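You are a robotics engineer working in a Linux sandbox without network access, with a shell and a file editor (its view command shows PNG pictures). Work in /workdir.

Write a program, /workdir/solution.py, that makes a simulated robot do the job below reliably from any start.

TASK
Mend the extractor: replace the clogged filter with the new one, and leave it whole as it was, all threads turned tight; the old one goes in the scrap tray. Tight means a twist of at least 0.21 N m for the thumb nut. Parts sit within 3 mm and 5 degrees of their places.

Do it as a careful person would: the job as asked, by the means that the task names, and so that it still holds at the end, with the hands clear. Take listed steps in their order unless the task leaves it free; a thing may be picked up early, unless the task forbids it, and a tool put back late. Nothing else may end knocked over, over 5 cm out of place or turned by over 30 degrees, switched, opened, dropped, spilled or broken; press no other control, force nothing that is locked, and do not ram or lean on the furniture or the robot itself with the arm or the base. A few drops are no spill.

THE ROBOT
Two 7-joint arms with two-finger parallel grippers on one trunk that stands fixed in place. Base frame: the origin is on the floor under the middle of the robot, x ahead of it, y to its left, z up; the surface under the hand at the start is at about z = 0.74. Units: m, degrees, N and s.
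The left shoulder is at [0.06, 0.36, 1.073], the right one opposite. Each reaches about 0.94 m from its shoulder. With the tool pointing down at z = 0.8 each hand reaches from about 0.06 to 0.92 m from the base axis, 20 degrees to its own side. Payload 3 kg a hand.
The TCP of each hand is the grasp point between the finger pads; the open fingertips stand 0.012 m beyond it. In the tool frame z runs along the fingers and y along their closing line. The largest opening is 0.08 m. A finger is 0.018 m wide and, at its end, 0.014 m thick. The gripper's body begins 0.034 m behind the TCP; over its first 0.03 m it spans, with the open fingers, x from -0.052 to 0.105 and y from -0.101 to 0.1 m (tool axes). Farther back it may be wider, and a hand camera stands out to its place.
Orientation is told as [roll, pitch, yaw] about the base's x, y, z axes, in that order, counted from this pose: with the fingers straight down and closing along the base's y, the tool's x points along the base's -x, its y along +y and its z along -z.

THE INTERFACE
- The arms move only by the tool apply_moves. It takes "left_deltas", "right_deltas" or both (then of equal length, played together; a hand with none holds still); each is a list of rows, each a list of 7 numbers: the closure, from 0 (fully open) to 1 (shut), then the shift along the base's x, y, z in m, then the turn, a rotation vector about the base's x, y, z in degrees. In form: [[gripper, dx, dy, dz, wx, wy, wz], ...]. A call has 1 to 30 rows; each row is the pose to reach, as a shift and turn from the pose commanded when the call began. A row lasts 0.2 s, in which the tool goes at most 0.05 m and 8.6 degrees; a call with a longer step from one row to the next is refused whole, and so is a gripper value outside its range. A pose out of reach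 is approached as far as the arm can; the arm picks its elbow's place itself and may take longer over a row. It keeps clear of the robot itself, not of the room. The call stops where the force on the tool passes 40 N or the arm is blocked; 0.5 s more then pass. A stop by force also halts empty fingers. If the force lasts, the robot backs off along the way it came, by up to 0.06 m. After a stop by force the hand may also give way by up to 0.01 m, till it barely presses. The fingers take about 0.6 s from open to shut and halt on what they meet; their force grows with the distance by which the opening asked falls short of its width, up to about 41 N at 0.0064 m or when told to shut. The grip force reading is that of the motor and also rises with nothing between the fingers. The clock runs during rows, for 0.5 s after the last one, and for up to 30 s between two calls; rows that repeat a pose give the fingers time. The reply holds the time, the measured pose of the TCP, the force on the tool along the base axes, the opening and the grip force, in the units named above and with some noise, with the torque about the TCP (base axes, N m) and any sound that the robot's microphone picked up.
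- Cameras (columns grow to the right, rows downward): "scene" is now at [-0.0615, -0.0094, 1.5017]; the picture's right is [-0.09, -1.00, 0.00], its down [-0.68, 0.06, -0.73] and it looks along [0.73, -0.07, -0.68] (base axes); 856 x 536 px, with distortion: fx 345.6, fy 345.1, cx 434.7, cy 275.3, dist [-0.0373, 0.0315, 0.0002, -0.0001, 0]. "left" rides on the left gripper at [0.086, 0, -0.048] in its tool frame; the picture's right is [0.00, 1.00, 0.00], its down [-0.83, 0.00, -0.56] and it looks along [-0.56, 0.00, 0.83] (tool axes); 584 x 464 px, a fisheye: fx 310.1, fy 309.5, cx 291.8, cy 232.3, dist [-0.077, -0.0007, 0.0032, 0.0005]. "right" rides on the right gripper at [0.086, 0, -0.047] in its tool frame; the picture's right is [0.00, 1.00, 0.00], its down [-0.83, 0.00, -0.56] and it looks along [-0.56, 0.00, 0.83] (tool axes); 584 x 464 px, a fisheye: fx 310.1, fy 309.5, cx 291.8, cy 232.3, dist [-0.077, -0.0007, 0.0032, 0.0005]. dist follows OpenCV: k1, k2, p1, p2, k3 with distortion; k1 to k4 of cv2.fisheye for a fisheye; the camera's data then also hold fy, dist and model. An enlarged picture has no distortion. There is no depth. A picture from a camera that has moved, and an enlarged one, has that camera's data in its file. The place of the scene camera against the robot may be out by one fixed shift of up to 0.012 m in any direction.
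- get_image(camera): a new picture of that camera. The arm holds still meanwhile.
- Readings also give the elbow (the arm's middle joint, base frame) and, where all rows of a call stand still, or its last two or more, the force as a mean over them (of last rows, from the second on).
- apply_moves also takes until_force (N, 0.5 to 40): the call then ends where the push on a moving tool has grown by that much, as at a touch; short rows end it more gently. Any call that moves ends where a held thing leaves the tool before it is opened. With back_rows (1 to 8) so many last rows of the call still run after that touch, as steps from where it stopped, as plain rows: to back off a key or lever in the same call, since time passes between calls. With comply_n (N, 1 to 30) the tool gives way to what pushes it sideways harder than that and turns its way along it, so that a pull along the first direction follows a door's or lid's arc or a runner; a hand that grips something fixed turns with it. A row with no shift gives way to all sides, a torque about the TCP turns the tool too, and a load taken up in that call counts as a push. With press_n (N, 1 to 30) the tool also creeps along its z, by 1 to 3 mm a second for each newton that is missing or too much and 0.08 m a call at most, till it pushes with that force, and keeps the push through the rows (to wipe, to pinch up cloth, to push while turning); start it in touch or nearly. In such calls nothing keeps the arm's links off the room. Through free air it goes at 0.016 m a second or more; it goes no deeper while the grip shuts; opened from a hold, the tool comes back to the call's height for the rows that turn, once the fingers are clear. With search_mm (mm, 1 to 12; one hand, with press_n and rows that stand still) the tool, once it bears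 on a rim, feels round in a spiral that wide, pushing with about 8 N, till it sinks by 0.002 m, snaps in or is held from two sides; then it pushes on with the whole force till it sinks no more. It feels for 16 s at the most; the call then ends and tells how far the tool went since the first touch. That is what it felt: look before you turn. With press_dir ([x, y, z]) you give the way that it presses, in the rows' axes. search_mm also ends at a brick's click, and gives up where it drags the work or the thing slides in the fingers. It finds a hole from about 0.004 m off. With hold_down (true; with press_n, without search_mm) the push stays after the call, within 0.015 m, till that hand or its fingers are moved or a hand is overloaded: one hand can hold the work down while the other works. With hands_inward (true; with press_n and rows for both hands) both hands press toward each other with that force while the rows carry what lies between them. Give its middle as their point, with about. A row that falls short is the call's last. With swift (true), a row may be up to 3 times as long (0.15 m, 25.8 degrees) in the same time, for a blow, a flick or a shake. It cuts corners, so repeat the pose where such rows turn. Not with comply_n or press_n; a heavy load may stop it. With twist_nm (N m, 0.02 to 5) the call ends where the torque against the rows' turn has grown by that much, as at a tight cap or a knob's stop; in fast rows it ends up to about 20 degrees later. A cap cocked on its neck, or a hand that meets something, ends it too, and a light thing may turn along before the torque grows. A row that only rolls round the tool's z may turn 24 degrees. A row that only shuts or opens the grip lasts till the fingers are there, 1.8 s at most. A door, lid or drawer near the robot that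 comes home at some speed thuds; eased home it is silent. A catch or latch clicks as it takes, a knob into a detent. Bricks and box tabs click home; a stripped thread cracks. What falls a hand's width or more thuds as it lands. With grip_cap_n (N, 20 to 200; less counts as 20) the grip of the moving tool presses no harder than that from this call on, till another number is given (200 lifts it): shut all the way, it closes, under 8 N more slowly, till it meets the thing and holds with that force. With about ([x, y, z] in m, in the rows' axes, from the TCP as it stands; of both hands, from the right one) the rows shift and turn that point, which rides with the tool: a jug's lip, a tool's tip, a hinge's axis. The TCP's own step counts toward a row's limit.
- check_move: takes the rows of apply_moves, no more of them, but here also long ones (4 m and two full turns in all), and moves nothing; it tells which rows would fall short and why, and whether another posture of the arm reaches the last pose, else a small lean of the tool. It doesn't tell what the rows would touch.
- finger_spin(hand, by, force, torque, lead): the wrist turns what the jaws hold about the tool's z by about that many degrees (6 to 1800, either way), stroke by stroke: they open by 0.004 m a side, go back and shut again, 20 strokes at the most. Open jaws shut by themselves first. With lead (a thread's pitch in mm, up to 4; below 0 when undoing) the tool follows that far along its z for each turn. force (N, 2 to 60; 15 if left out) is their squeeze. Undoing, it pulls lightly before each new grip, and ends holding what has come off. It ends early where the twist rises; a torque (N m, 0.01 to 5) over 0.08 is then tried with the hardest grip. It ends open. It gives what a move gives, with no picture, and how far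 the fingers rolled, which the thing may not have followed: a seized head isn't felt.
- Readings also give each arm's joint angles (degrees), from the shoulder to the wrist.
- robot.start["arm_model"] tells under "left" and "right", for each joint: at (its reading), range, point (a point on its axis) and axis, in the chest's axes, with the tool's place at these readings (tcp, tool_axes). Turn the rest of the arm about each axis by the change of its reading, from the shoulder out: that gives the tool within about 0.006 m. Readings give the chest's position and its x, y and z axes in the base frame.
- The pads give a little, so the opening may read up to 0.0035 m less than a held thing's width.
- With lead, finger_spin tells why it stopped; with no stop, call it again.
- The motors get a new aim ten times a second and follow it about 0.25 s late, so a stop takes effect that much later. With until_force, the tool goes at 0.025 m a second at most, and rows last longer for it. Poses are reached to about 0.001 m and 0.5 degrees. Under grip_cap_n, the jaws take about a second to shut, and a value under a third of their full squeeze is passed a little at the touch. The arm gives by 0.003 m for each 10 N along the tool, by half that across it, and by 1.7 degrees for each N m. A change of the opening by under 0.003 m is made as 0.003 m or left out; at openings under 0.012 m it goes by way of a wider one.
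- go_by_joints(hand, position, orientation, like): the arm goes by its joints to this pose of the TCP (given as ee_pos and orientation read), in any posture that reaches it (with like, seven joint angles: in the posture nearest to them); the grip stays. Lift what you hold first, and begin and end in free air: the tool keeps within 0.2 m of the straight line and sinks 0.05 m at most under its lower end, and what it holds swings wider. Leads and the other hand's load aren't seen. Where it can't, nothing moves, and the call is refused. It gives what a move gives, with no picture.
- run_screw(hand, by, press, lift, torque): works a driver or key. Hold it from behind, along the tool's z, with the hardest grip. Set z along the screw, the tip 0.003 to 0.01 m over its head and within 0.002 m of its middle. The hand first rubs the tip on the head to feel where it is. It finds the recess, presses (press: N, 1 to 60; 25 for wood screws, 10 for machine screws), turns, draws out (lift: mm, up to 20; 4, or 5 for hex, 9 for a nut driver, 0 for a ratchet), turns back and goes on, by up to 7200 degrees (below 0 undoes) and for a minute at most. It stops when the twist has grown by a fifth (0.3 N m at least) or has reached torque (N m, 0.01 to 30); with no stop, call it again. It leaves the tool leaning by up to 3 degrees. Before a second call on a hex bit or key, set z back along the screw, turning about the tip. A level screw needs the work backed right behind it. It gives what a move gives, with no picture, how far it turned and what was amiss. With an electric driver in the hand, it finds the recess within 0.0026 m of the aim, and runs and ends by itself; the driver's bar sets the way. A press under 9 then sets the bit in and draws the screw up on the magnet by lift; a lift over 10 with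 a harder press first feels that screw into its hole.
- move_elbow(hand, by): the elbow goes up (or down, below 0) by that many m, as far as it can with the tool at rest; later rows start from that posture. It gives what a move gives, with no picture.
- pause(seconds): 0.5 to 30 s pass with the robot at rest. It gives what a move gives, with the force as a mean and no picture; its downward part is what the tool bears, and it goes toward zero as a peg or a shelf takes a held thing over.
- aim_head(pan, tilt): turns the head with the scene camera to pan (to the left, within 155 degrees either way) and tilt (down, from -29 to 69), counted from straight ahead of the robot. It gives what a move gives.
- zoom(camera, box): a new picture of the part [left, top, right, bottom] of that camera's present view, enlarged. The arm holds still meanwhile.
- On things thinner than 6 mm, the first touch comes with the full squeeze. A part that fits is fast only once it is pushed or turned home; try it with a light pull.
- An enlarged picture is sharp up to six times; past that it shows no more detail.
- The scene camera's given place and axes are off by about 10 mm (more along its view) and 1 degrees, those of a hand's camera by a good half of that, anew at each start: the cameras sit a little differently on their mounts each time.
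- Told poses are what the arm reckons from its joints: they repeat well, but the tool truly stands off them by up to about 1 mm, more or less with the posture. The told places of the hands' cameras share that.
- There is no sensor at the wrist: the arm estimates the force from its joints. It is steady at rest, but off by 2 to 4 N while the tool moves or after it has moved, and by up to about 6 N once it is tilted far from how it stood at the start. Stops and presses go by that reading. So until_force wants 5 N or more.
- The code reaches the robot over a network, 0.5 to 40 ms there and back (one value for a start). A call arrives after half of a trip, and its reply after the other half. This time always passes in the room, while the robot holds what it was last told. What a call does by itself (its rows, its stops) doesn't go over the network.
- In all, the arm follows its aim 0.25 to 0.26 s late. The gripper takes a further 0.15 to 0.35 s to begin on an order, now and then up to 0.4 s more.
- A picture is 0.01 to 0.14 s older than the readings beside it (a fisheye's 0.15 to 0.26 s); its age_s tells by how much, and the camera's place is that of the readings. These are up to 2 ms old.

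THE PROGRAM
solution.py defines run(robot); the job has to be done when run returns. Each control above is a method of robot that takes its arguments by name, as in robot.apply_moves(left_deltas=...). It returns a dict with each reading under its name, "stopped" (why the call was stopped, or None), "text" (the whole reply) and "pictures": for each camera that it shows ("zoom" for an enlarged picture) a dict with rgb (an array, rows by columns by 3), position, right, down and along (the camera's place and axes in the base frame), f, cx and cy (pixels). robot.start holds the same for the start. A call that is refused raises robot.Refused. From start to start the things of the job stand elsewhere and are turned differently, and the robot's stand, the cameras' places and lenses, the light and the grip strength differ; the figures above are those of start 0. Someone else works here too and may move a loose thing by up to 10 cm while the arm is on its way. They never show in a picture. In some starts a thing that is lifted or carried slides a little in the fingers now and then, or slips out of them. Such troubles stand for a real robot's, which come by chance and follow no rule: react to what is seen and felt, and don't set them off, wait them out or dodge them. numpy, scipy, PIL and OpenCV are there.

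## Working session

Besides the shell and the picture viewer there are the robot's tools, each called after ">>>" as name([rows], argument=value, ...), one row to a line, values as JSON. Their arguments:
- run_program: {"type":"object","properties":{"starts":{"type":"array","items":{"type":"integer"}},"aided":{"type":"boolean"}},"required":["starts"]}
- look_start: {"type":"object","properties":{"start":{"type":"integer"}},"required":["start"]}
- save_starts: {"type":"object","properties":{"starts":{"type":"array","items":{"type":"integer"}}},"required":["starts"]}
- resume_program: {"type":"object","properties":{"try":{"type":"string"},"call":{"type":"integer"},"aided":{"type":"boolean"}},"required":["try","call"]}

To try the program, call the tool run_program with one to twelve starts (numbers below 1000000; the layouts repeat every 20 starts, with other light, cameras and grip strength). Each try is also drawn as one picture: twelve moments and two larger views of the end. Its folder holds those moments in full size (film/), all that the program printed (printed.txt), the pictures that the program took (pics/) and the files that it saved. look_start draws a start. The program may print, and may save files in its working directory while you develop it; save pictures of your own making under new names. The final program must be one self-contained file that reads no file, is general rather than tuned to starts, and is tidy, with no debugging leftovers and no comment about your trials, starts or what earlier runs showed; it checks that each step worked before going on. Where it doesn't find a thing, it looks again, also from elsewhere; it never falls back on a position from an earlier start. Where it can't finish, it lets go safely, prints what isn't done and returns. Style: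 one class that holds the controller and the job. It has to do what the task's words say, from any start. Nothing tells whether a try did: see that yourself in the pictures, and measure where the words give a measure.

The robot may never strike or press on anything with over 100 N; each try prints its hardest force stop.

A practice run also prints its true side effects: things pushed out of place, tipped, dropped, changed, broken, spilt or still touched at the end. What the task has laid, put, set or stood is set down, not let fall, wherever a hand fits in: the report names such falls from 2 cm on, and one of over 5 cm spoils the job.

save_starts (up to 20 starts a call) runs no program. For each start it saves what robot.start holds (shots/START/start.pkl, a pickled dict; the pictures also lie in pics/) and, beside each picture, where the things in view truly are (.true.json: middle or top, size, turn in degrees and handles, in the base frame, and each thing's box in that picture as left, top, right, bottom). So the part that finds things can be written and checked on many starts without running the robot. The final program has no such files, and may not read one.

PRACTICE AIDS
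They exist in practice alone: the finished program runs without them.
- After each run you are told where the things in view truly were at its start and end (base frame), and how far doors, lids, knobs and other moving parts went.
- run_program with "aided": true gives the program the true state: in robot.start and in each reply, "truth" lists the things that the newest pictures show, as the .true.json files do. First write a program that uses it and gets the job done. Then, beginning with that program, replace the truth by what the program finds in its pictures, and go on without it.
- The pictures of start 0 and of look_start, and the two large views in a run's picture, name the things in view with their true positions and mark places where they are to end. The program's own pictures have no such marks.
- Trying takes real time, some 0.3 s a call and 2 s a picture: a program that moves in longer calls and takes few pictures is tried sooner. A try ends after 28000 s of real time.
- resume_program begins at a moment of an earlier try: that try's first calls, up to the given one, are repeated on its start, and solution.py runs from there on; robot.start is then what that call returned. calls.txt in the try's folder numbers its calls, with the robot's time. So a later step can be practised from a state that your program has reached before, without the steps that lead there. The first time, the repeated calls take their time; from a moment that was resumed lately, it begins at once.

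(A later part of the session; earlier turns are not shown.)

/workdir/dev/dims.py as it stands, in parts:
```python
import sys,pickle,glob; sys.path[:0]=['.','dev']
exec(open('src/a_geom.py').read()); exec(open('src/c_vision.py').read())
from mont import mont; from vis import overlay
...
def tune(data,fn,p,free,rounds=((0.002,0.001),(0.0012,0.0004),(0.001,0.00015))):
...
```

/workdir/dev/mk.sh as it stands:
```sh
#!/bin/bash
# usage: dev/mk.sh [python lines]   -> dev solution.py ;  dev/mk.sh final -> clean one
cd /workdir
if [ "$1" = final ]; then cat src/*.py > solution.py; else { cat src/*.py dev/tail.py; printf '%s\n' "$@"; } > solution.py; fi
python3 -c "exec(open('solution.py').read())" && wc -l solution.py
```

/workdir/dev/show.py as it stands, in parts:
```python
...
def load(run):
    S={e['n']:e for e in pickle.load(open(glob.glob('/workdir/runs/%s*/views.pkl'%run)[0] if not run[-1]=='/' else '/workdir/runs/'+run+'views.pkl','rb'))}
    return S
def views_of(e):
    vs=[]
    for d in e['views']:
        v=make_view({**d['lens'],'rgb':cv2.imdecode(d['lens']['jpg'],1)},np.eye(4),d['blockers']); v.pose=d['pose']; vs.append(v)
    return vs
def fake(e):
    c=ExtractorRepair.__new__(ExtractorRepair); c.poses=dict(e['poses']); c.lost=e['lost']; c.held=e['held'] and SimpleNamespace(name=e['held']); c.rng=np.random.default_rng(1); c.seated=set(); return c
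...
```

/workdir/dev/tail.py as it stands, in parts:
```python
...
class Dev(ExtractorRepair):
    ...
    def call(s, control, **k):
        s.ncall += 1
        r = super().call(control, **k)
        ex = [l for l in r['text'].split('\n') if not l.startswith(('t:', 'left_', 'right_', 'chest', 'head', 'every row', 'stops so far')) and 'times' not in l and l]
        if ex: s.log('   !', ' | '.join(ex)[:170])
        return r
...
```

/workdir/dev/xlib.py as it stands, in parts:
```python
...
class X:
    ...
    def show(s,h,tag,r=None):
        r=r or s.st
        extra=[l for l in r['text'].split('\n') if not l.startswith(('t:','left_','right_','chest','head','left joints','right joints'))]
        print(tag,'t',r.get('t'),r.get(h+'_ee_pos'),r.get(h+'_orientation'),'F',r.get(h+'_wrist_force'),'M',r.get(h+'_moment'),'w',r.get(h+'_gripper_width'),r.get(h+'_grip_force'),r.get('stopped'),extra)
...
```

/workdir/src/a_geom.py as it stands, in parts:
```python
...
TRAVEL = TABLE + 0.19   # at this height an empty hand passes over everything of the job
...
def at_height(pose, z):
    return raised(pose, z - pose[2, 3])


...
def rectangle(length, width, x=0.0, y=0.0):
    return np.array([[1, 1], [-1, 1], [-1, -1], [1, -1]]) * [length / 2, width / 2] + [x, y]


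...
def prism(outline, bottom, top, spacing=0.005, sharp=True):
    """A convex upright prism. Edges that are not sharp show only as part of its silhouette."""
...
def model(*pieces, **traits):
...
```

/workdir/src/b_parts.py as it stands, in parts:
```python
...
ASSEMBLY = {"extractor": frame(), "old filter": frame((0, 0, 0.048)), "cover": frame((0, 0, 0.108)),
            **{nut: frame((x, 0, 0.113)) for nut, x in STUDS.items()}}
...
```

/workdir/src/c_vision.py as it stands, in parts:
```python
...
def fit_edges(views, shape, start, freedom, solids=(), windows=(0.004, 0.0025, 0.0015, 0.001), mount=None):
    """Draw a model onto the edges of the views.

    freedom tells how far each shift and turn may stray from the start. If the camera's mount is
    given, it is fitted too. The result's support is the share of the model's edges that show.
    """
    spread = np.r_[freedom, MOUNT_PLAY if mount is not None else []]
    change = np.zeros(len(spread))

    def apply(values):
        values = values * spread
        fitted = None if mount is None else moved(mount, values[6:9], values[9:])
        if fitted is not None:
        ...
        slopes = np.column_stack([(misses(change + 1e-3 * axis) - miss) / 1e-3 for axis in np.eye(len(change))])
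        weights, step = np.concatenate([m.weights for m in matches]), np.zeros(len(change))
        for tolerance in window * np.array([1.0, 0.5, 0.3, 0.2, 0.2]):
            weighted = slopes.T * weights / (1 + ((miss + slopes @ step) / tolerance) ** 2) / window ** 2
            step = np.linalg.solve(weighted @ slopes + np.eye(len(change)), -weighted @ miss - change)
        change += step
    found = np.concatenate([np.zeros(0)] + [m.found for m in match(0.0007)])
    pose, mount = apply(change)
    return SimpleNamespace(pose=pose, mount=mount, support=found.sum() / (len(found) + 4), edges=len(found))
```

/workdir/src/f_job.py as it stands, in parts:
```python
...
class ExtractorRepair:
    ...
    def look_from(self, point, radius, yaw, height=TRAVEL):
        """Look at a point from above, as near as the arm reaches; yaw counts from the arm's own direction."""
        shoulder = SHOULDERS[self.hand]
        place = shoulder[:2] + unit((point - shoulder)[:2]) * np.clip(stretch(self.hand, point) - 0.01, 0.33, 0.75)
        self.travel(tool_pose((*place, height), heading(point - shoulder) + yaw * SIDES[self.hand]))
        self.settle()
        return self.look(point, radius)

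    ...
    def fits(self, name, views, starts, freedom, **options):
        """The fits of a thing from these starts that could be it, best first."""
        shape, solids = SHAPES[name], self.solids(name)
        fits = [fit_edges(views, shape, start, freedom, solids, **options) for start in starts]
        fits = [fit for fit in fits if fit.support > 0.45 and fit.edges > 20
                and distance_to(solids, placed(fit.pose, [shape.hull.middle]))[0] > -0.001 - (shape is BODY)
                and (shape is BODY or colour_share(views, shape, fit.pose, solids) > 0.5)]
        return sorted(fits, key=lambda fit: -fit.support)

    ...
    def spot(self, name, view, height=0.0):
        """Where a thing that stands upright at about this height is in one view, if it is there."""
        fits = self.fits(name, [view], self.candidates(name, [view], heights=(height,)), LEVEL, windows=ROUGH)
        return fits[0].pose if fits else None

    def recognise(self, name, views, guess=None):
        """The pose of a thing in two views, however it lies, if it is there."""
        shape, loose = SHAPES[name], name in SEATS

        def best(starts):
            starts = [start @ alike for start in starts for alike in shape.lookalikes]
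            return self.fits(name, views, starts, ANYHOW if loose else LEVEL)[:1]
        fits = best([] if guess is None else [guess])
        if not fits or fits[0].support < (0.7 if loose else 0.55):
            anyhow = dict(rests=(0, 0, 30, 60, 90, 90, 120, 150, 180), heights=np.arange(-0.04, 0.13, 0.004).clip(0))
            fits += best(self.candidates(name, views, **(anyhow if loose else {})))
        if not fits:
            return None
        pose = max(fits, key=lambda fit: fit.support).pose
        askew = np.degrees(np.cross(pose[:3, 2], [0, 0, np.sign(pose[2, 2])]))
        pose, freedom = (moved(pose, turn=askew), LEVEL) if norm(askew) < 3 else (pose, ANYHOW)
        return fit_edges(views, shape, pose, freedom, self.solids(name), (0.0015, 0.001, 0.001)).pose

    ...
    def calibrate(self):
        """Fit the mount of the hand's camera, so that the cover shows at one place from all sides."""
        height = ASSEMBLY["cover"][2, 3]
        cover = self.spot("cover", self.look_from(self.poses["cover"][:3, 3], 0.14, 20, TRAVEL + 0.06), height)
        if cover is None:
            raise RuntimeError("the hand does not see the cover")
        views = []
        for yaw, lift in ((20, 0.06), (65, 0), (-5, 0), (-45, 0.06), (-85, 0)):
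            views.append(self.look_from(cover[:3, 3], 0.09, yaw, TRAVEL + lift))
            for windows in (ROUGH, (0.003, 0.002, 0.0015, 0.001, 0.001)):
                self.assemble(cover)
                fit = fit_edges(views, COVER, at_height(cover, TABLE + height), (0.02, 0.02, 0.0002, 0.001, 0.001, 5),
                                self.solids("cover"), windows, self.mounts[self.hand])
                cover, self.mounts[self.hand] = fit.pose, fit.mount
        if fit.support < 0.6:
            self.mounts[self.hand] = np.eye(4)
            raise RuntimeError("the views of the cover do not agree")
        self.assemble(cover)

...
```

View /workdir/pics/m1.png

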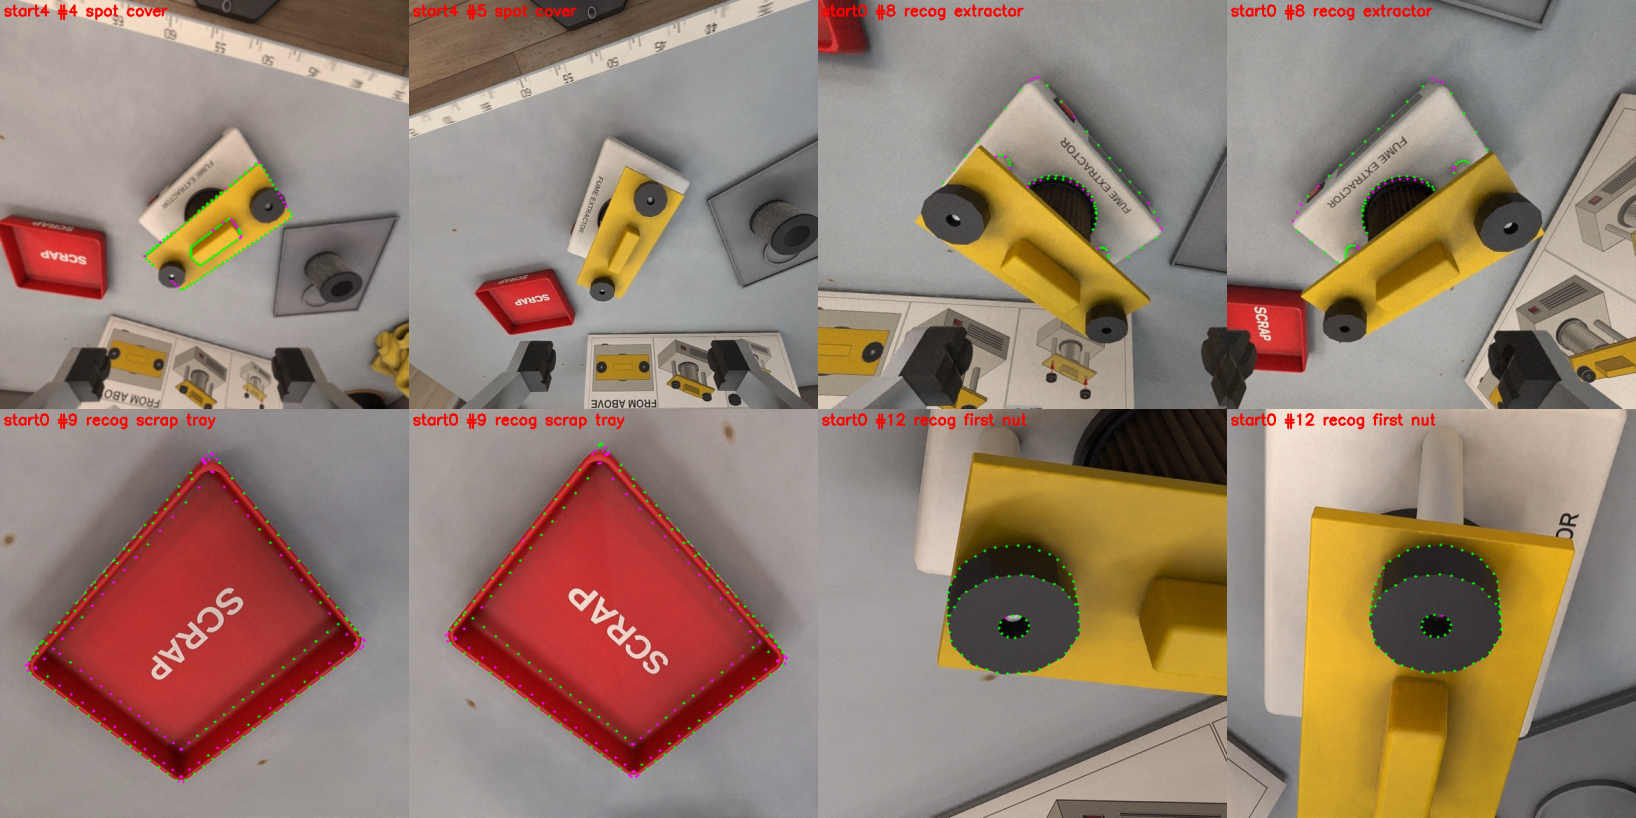

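```bash
cd /workdir && cat > dev/ed.py <<'EOF'
def sub(path,*pairs):
    path='/workdir/'+path; s=open(path).read()
    for a,b in zip(pairs[::2],pairs[1::2]):
        assert s.count(a)==1,(s.count(a),a)
        s=s.replace(a,b)
    open(path,'w').write(s)
def between(path,a,b,new):
    path='/workdir/'+path; s=open(path).read(); i=s.index(a); j=s.index(b,i+1); open(path,'w').write(s[:i]+new+s[j:])
EOF
cd dev && python3 - <<'EOF'
from ed import *
sub('src/c_vision.py','''    return SimpleNamespace(pose=pose, mount=mount, support=found.sum() / (len(found) + 4), edges=len(found))''',
'''    return SimpleNamespace(pose=pose, mount=mount, edges=len(found), support=found.sum() / (len(found) + 4),
                           evidence=np.sum(found - 0.4))''',
'''The result's support is the share of the model's edges that show.''','''Of the edges that should show, support is the share that does, and evidence
    weighs those that do against those that don't.''')
sub('src/f_job.py','return sorted(fits, key=lambda fit: -fit.support)','return sorted(fits, key=lambda fit: -fit.evidence)',
'pose = max(fits, key=lambda fit: fit.support).pose','pose = max(fits, key=lambda fit: fit.evidence).pose',
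'''        height = ASSEMBLY["cover"][2, 3]
        cover = self.spot("cover", self.look_from(self.poses["cover"][:3, 3], 0.14, 20, TRAVEL + 0.06), height)
''','''        height = ASSEMBLY["cover"][2, 3]
        view = self.look_from(self.poses["cover"][:3, 3], 0.11, 20, TRAVEL + 0.06)
        self.poses = {}
        cover = self.spot("cover", view, height)
''')
sub('dev/tail.py',"('t:', 'left_', 'right_',","('t:', 'left_', 'right_', 'left joints', 'right joints',")
from show import *
e=load('015_start4/')[5]; c=fake(e); c.poses={}; print(c.spot('cover',views_of(e)[0],0.108))
# tray dimensions
import dims
D=[]
for r in ('015_start0/','015_start11/','015_start13/'):
    e=load(r)[9]; D.append((views_of(e),at_height(e['pose'],0.74),[]))
def tray(l=0.139,w=0.119,t=0.0045,h=0.0295,b=0.001): return model(*[prism(rectangle(l-0.008,t,y=y),b,h,0.008) for y in ((t-w)/2,(w-t)/2)],*[prism(rectangle(t,w-0.008,x=x),b,h,0.008) for x in ((t-l)/2,(l-t)/2)])
dims.tune(D,tray,dict(l=0.139,w=0.119,t=0.0045,h=0.0295,b=0.001),[.01,.01,.0002,.01,.01,5])
EOF
cd .. ; dev/mk.sh
```

```text
[[-0.784 -0.621 -0.     0.616]
 [ 0.621 -0.784 -0.    -0.005]
 [ 0.    -0.     1.     0.84 ]
 [ 0.     0.     0.     1.   ]]
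1320 solution.pyTraceback (most recent call last):
  File "<stdin>", line 20, in <module>
  File "/workdir/dev/dims.py", line 2, in <module>
    exec(open('src/a_geom.py').read()); exec(open('src/c_vision.py').read())
         ~~~~^^^^^^^^^^^^^^^^^
FileNotFoundError: [Errno 2] No such file or directory: 'src/a_geom.py'
```

>>> run_program(starts=[0,4,11,13], aided=true)

```text
start 0: the program ran to its end; ended at 1541 s after 1292 calls; force stops 1, the hardest at 43 N; side effects: pressed on wallx+ with the arm or base; picture: runs/016_start0/film.png
truly, at the start (base frame, m): fume extractor middle [0.768, 0.025, 0.802], turned -118.0 degrees; new filter middle [0.684, 0.224, 0.775], turned 39.0 degrees; filter cover middle [0.768, 0.025, 0.86], turned -118.0 degrees; thumb nut middle [0.794, 0.073, 0.861], turned -118.0 degrees; thumb nut middle [0.742, -0.024, 0.861], turned -118.0 degrees; clogged filter middle [0.768, 0.025, 0.818], turned -118.0 degrees; scrap tray inside top [0.672, -0.216, 0.744], turned -77.0 degrees; scrap tray middle [0.672, -0.216, 0.755], turned -77.0 degrees; spares tray middle [0.708, 0.232, 0.744], turned -82.0 degrees
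truly, at the end (base frame, m): fume extractor middle [0.739, 0.059, 0.802], turned -160.0 degrees; new filter middle [0.739, 0.059, 0.818], turned -15.0 degrees; filter cover middle [0.74, 0.059, 0.86], turned -160.0 degrees; thumb nut middle [0.791, 0.078, 0.861], turned -118.0 degrees; thumb nut middle [0.688, 0.04, 0.867], turned -69.0 degrees; clogged filter middle [0.672, -0.215, 0.774], turned -120.0 degrees; scrap tray inside top [0.672, -0.216, 0.744], turned -77.0 degrees
w 3 (left hand): the arm was blocked (forearm on something outside); the commanded pose is now the measured one.
Trying again: stopped in row 2 (left hand): the arm was blocked (forearm on something outside); the commanded pose is now the measured one.
Trying again: stopped in row 3 (left hand): the arm was blocked; the commanded pose is now the measured one.
Setback: stopped in row 2 (left hand): the arm was blocked; the commanded pose is now the measured one.
Trying again: stopped in row 2 (left hand): the arm was blocked (forearm on something outside); the commanded pose is now the measured one.
Trying again: stopped in row 3 (left hand): the arm was blocked (forearm on something outside); the commanded pose is now the measured one.
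Trying again: stopped in row 3 (left hand): the arm was blocked; the commanded pose is now the measured one.
Trying again: stopped in row 2 (left hand): the arm was blocked; the commanded pose is now the measured one.
Trying again: stopped in row 2 (left hand): the arm was blocked (forearm on something outside); the commanded pose is now the measured one.
Trying again: stopped in row 2 (left hand): the arm was blocked (forearm on something outside); the commanded pose is now the measured one.
Trying again: stopped in row 3 (left hand): the arm was blocked; the commanded pose is now the measured one.
Trying again: stopped in row 2 (left hand): the arm was blocked; the commanded pose is now the measured one.
Trying again: the new filter has moved.
The second nut is tight at 0.37 N m.
Trying again: the fingers missed the first nut.
Trying again: stopped in row 20 (right hand): the force on the tool passed its limit at 43 N (the readings are from after the stop); the commanded pose is now the measured one.
Setback: stopped in row 5 (left hand): the force on the tool changed by as much as was asked; the commanded pose now lies on the row's line, as far along as the tool got.
Trying again: stopped in row 5 (left hand): the force on the tool changed by as much as was asked; the commanded pose now lies on the row's line, as far along as the tool got.
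Trying again: stopped in row 5 (left hand): the force on the tool changed by as much as was asked; the commanded pose now lies on the row's line, as far along as the tool got.
Setback: stopped in row 5 (left hand): the force on the tool changed by as much as was asked; the commanded pose now lies on the row's line, as far along as the tool got.
Not done: the first nut is not tightened.

start 4: the program ran to its end; ended at 1302 s after 1044 calls; force stops 0; side effects: none; picture: runs/016_start4/film.png
truly, at the start (base frame, m): fume extractor middle [0.607, -0.007, 0.802], turned -39.0 degrees; new filter middle [0.674, 0.2, 0.775], turned 41.0 degrees; filter cover middle [0.607, -0.007, 0.86], turned -39.0 degrees; thumb nut middle [0.564, 0.027, 0.861], turned -39.0 degrees; thumb nut middle [0.65, -0.042, 0.861], turned -39.0 degrees; clogged filter middle [0.607, -0.007, 0.818], turned -39.0 degrees; scrap tray inside top [0.738, -0.221, 0.744], turned -91.0 degrees; spares tray middle [0.689, 0.216, 0.744], turned -72.0 degrees; scrap tray middle [0.738, -0.221, 0.755], turned -91.0 degrees
truly, at the end (base frame, m): fume extractor middle [0.594, -0.019, 0.802], turned -59.0 degrees; new filter middle [0.594, -0.02, 0.818], turned 26.0 degrees; filter cover middle [0.594, -0.018, 0.86], turned -58.0 degrees; thumb nut middle [0.565, 0.028, 0.861], turned -19.0 degrees; thumb nut middle [0.622, -0.066, 0.867], turned 31.0 degrees; clogged filter middle [0.738, -0.221, 0.774], turned -30.0 degrees; scrap tray inside top [0.738, -0.221, 0.744], turned -91.0 degrees
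The second nut is tight at 0.37 N m.
Trying again: stopped in row 5 (left hand): the force on the tool changed by as much as was asked; the commanded pose now lies on the row's line, as far along as the tool got.
Trying again: stopped in row 5 (left hand): the force on the tool changed by as much as was asked; the commanded pose now lies on the row's line, as far along as the tool got.
Setback: stopped in row 5 (left hand): the force on the tool changed by as much as was asked; the commanded pose now lies on the row's line, as far along as the tool got.
Trying again: stopped in row 5 (left hand): the force on the tool changed by as much as was asked; the commanded pose now lies on the row's line, as far along as the tool got.
Trying again: stopped in row 5 (left hand): the force on the tool changed by as much as was asked; the commanded pose now lies on the row's line, as far along as the tool got.
Setback: stopped in row 5 (left hand): the force on the tool changed by as much as was asked; the commanded pose now lies on the row's line, as far along as the tool got.
Trying again: stopped in row 5 (left hand): the force on the tool changed by as much as was asked; the commanded pose now lies on the row's line, as far along as the tool got.
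Trying again: stopped in row 5 (left hand): the force on the tool changed by as much as was asked; the commanded pose now lies on the row's line, as far along as the tool got.
Setback: stopped in row 5 (left hand): the force on the tool changed by as much as was asked; the commanded pose now lies on the row's line, as far along as the tool got.
Not done: the first nut is not tightened.

start 11: the program ran to its end; ended at 1939 s after 1716 calls; force stops 0; side effects: none; picture: runs/016_start11/film.png
truly, at the start (base frame, m): fume extractor middle [0.785, 0.125, 0.802], turned -88.0 degrees; new filter middle [0.643, 0.334, 0.775], turned 13.0 degrees; filter cover middle [0.785, 0.125, 0.86], turned -88.0 degrees; thumb nut middle [0.783, 0.18, 0.861], turned -88.0 degrees; thumb nut middle [0.786, 0.071, 0.861], turned -88.0 degrees; clogged filter middle [0.785, 0.125, 0.818], turned -88.0 degrees; scrap tray inside top [0.731, -0.131, 0.744], turned -97.0 degrees; spares tray middle [0.652, 0.356, 0.744], turned -84.0 degrees
truly, at the end (base frame, m): fume extractor middle [0.803, 0.226, 0.802], turned 75.0 degrees; new filter middle [0.803, 0.226, 0.818], turned 166.0 degrees; filter cover middle [0.802, 0.225, 0.86], turned 75.0 degrees; thumb nut middle [0.788, 0.172, 0.861], turned 105.0 degrees; thumb nut middle [0.817, 0.279, 0.867], turned 165.0 degrees; clogged filter middle [0.731, -0.132, 0.774], turned -93.0 degrees; scrap tray inside top [0.731, -0.131, 0.744], turned -97.0 degrees
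Trying again: the second nut is tight but not down on the cover.
Trying again: the fingers lost the second nut.
Setback: stopped in row 5 (left hand): the force on the tool changed by as much as was asked; the commanded pose now lies on the row's line, as far along as the tool got.
Trying again: stopped in row 5 (left hand): the force on the tool changed by as much as was asked; the commanded pose now lies on the row's line, as far along as the tool got.
Trying again: the second nut is tight but not down on the cover.
Setback: stopped in row 1 (left hand): the held thing left the tool; the commanded pose is now the measured one.
Trying again: stopped in row 5 (left hand): the force on the tool changed by as much as was asked; the commanded pose now lies on the row's line, as far along as the tool got.
Trying again: stopped in row 5 (left hand): the force on the tool changed by as much as was asked; the commanded pose now lies on the row's line, as far along as the tool got.
Setback: stopped in row 5 (left hand): the force on the tool changed by as much as was asked; the commanded pose now lies on the row's line, as far along as the tool got.
Not done: the first nut is not tightened; the second nut is not tightened.

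start 13: the program ran to its end; ended at 2005 s after 1700 calls; force stops 0; side effects: none; picture: runs/016_start13/film.png
truly, at the start (base frame, m): fume extractor middle [0.451, 0.011, 0.802], turned -28.0 degrees; new filter middle [0.515, 0.312, 0.775], turned -91.0 degrees; filter cover middle [0.451, 0.011, 0.86], turned -28.0 degrees; thumb nut middle [0.403, 0.037, 0.861], turned -28.0 degrees; thumb nut middle [0.5, -0.014, 0.861], turned -28.0 degrees; clogged filter middle [0.451, 0.011, 0.818], turned -28.0 degrees; scrap tray inside top [0.596, -0.181, 0.744], turned -117.0 degrees; scrap tray middle [0.596, -0.181, 0.755], turned -117.0 degrees; spares tray middle [0.55, 0.27, 0.744], turned -119.0 degrees
truly, at the end (base frame, m): fume extractor middle [0.512, 0.01, 0.802], turned -76.0 degrees; new filter middle [0.512, 0.011, 0.818], turned -150.0 degrees; filter cover middle [0.512, 0.01, 0.86], turned -77.0 degrees; thumb nut middle [0.499, 0.063, 0.866], turned 38.0 degrees; thumb nut middle [0.525, -0.044, 0.861], turned -46.0 degrees; clogged filter middle [0.597, -0.18, 0.774], turned -21.0 degrees; scrap tray inside top [0.597, -0.181, 0.744], turned -117.0 degrees
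Trying again: the cover has moved.
solution.py:364: RuntimeWarning: invalid value encountered in divide
  return np.bincount(which, shown * (np.tanh(2.5 * (inside - outside)) + 0.3 * inside)) / np.bincount(which)
Trying again: the hand cannot get at the part.
Trying again: the fingers lost the second nut.
Trying again: stopped in row 5 (right hand): the force on the tool changed by as much as was asked; the commanded pose now lies on the row's line, as far along as the tool got.
Setback: the fingers lost the second nut.
Trying again: the second nut has moved.
Trying again: the fingers lost the second nut.
Setback: the second nut has moved.
Trying again: the second nut does not get tight.
Trying again: stopped in row 5 (right hand): the force on the tool changed by as much as was asked; the commanded pose now lies on the row's line, as far along as the tool got.
Setback: stopped in row 5 (right hand): the force on the tool changed by as much as was asked; the commanded pose now lies on the row's line, as far along as the tool got.
Not done: the first nut is not tightened; the second nut is not tightened.
```

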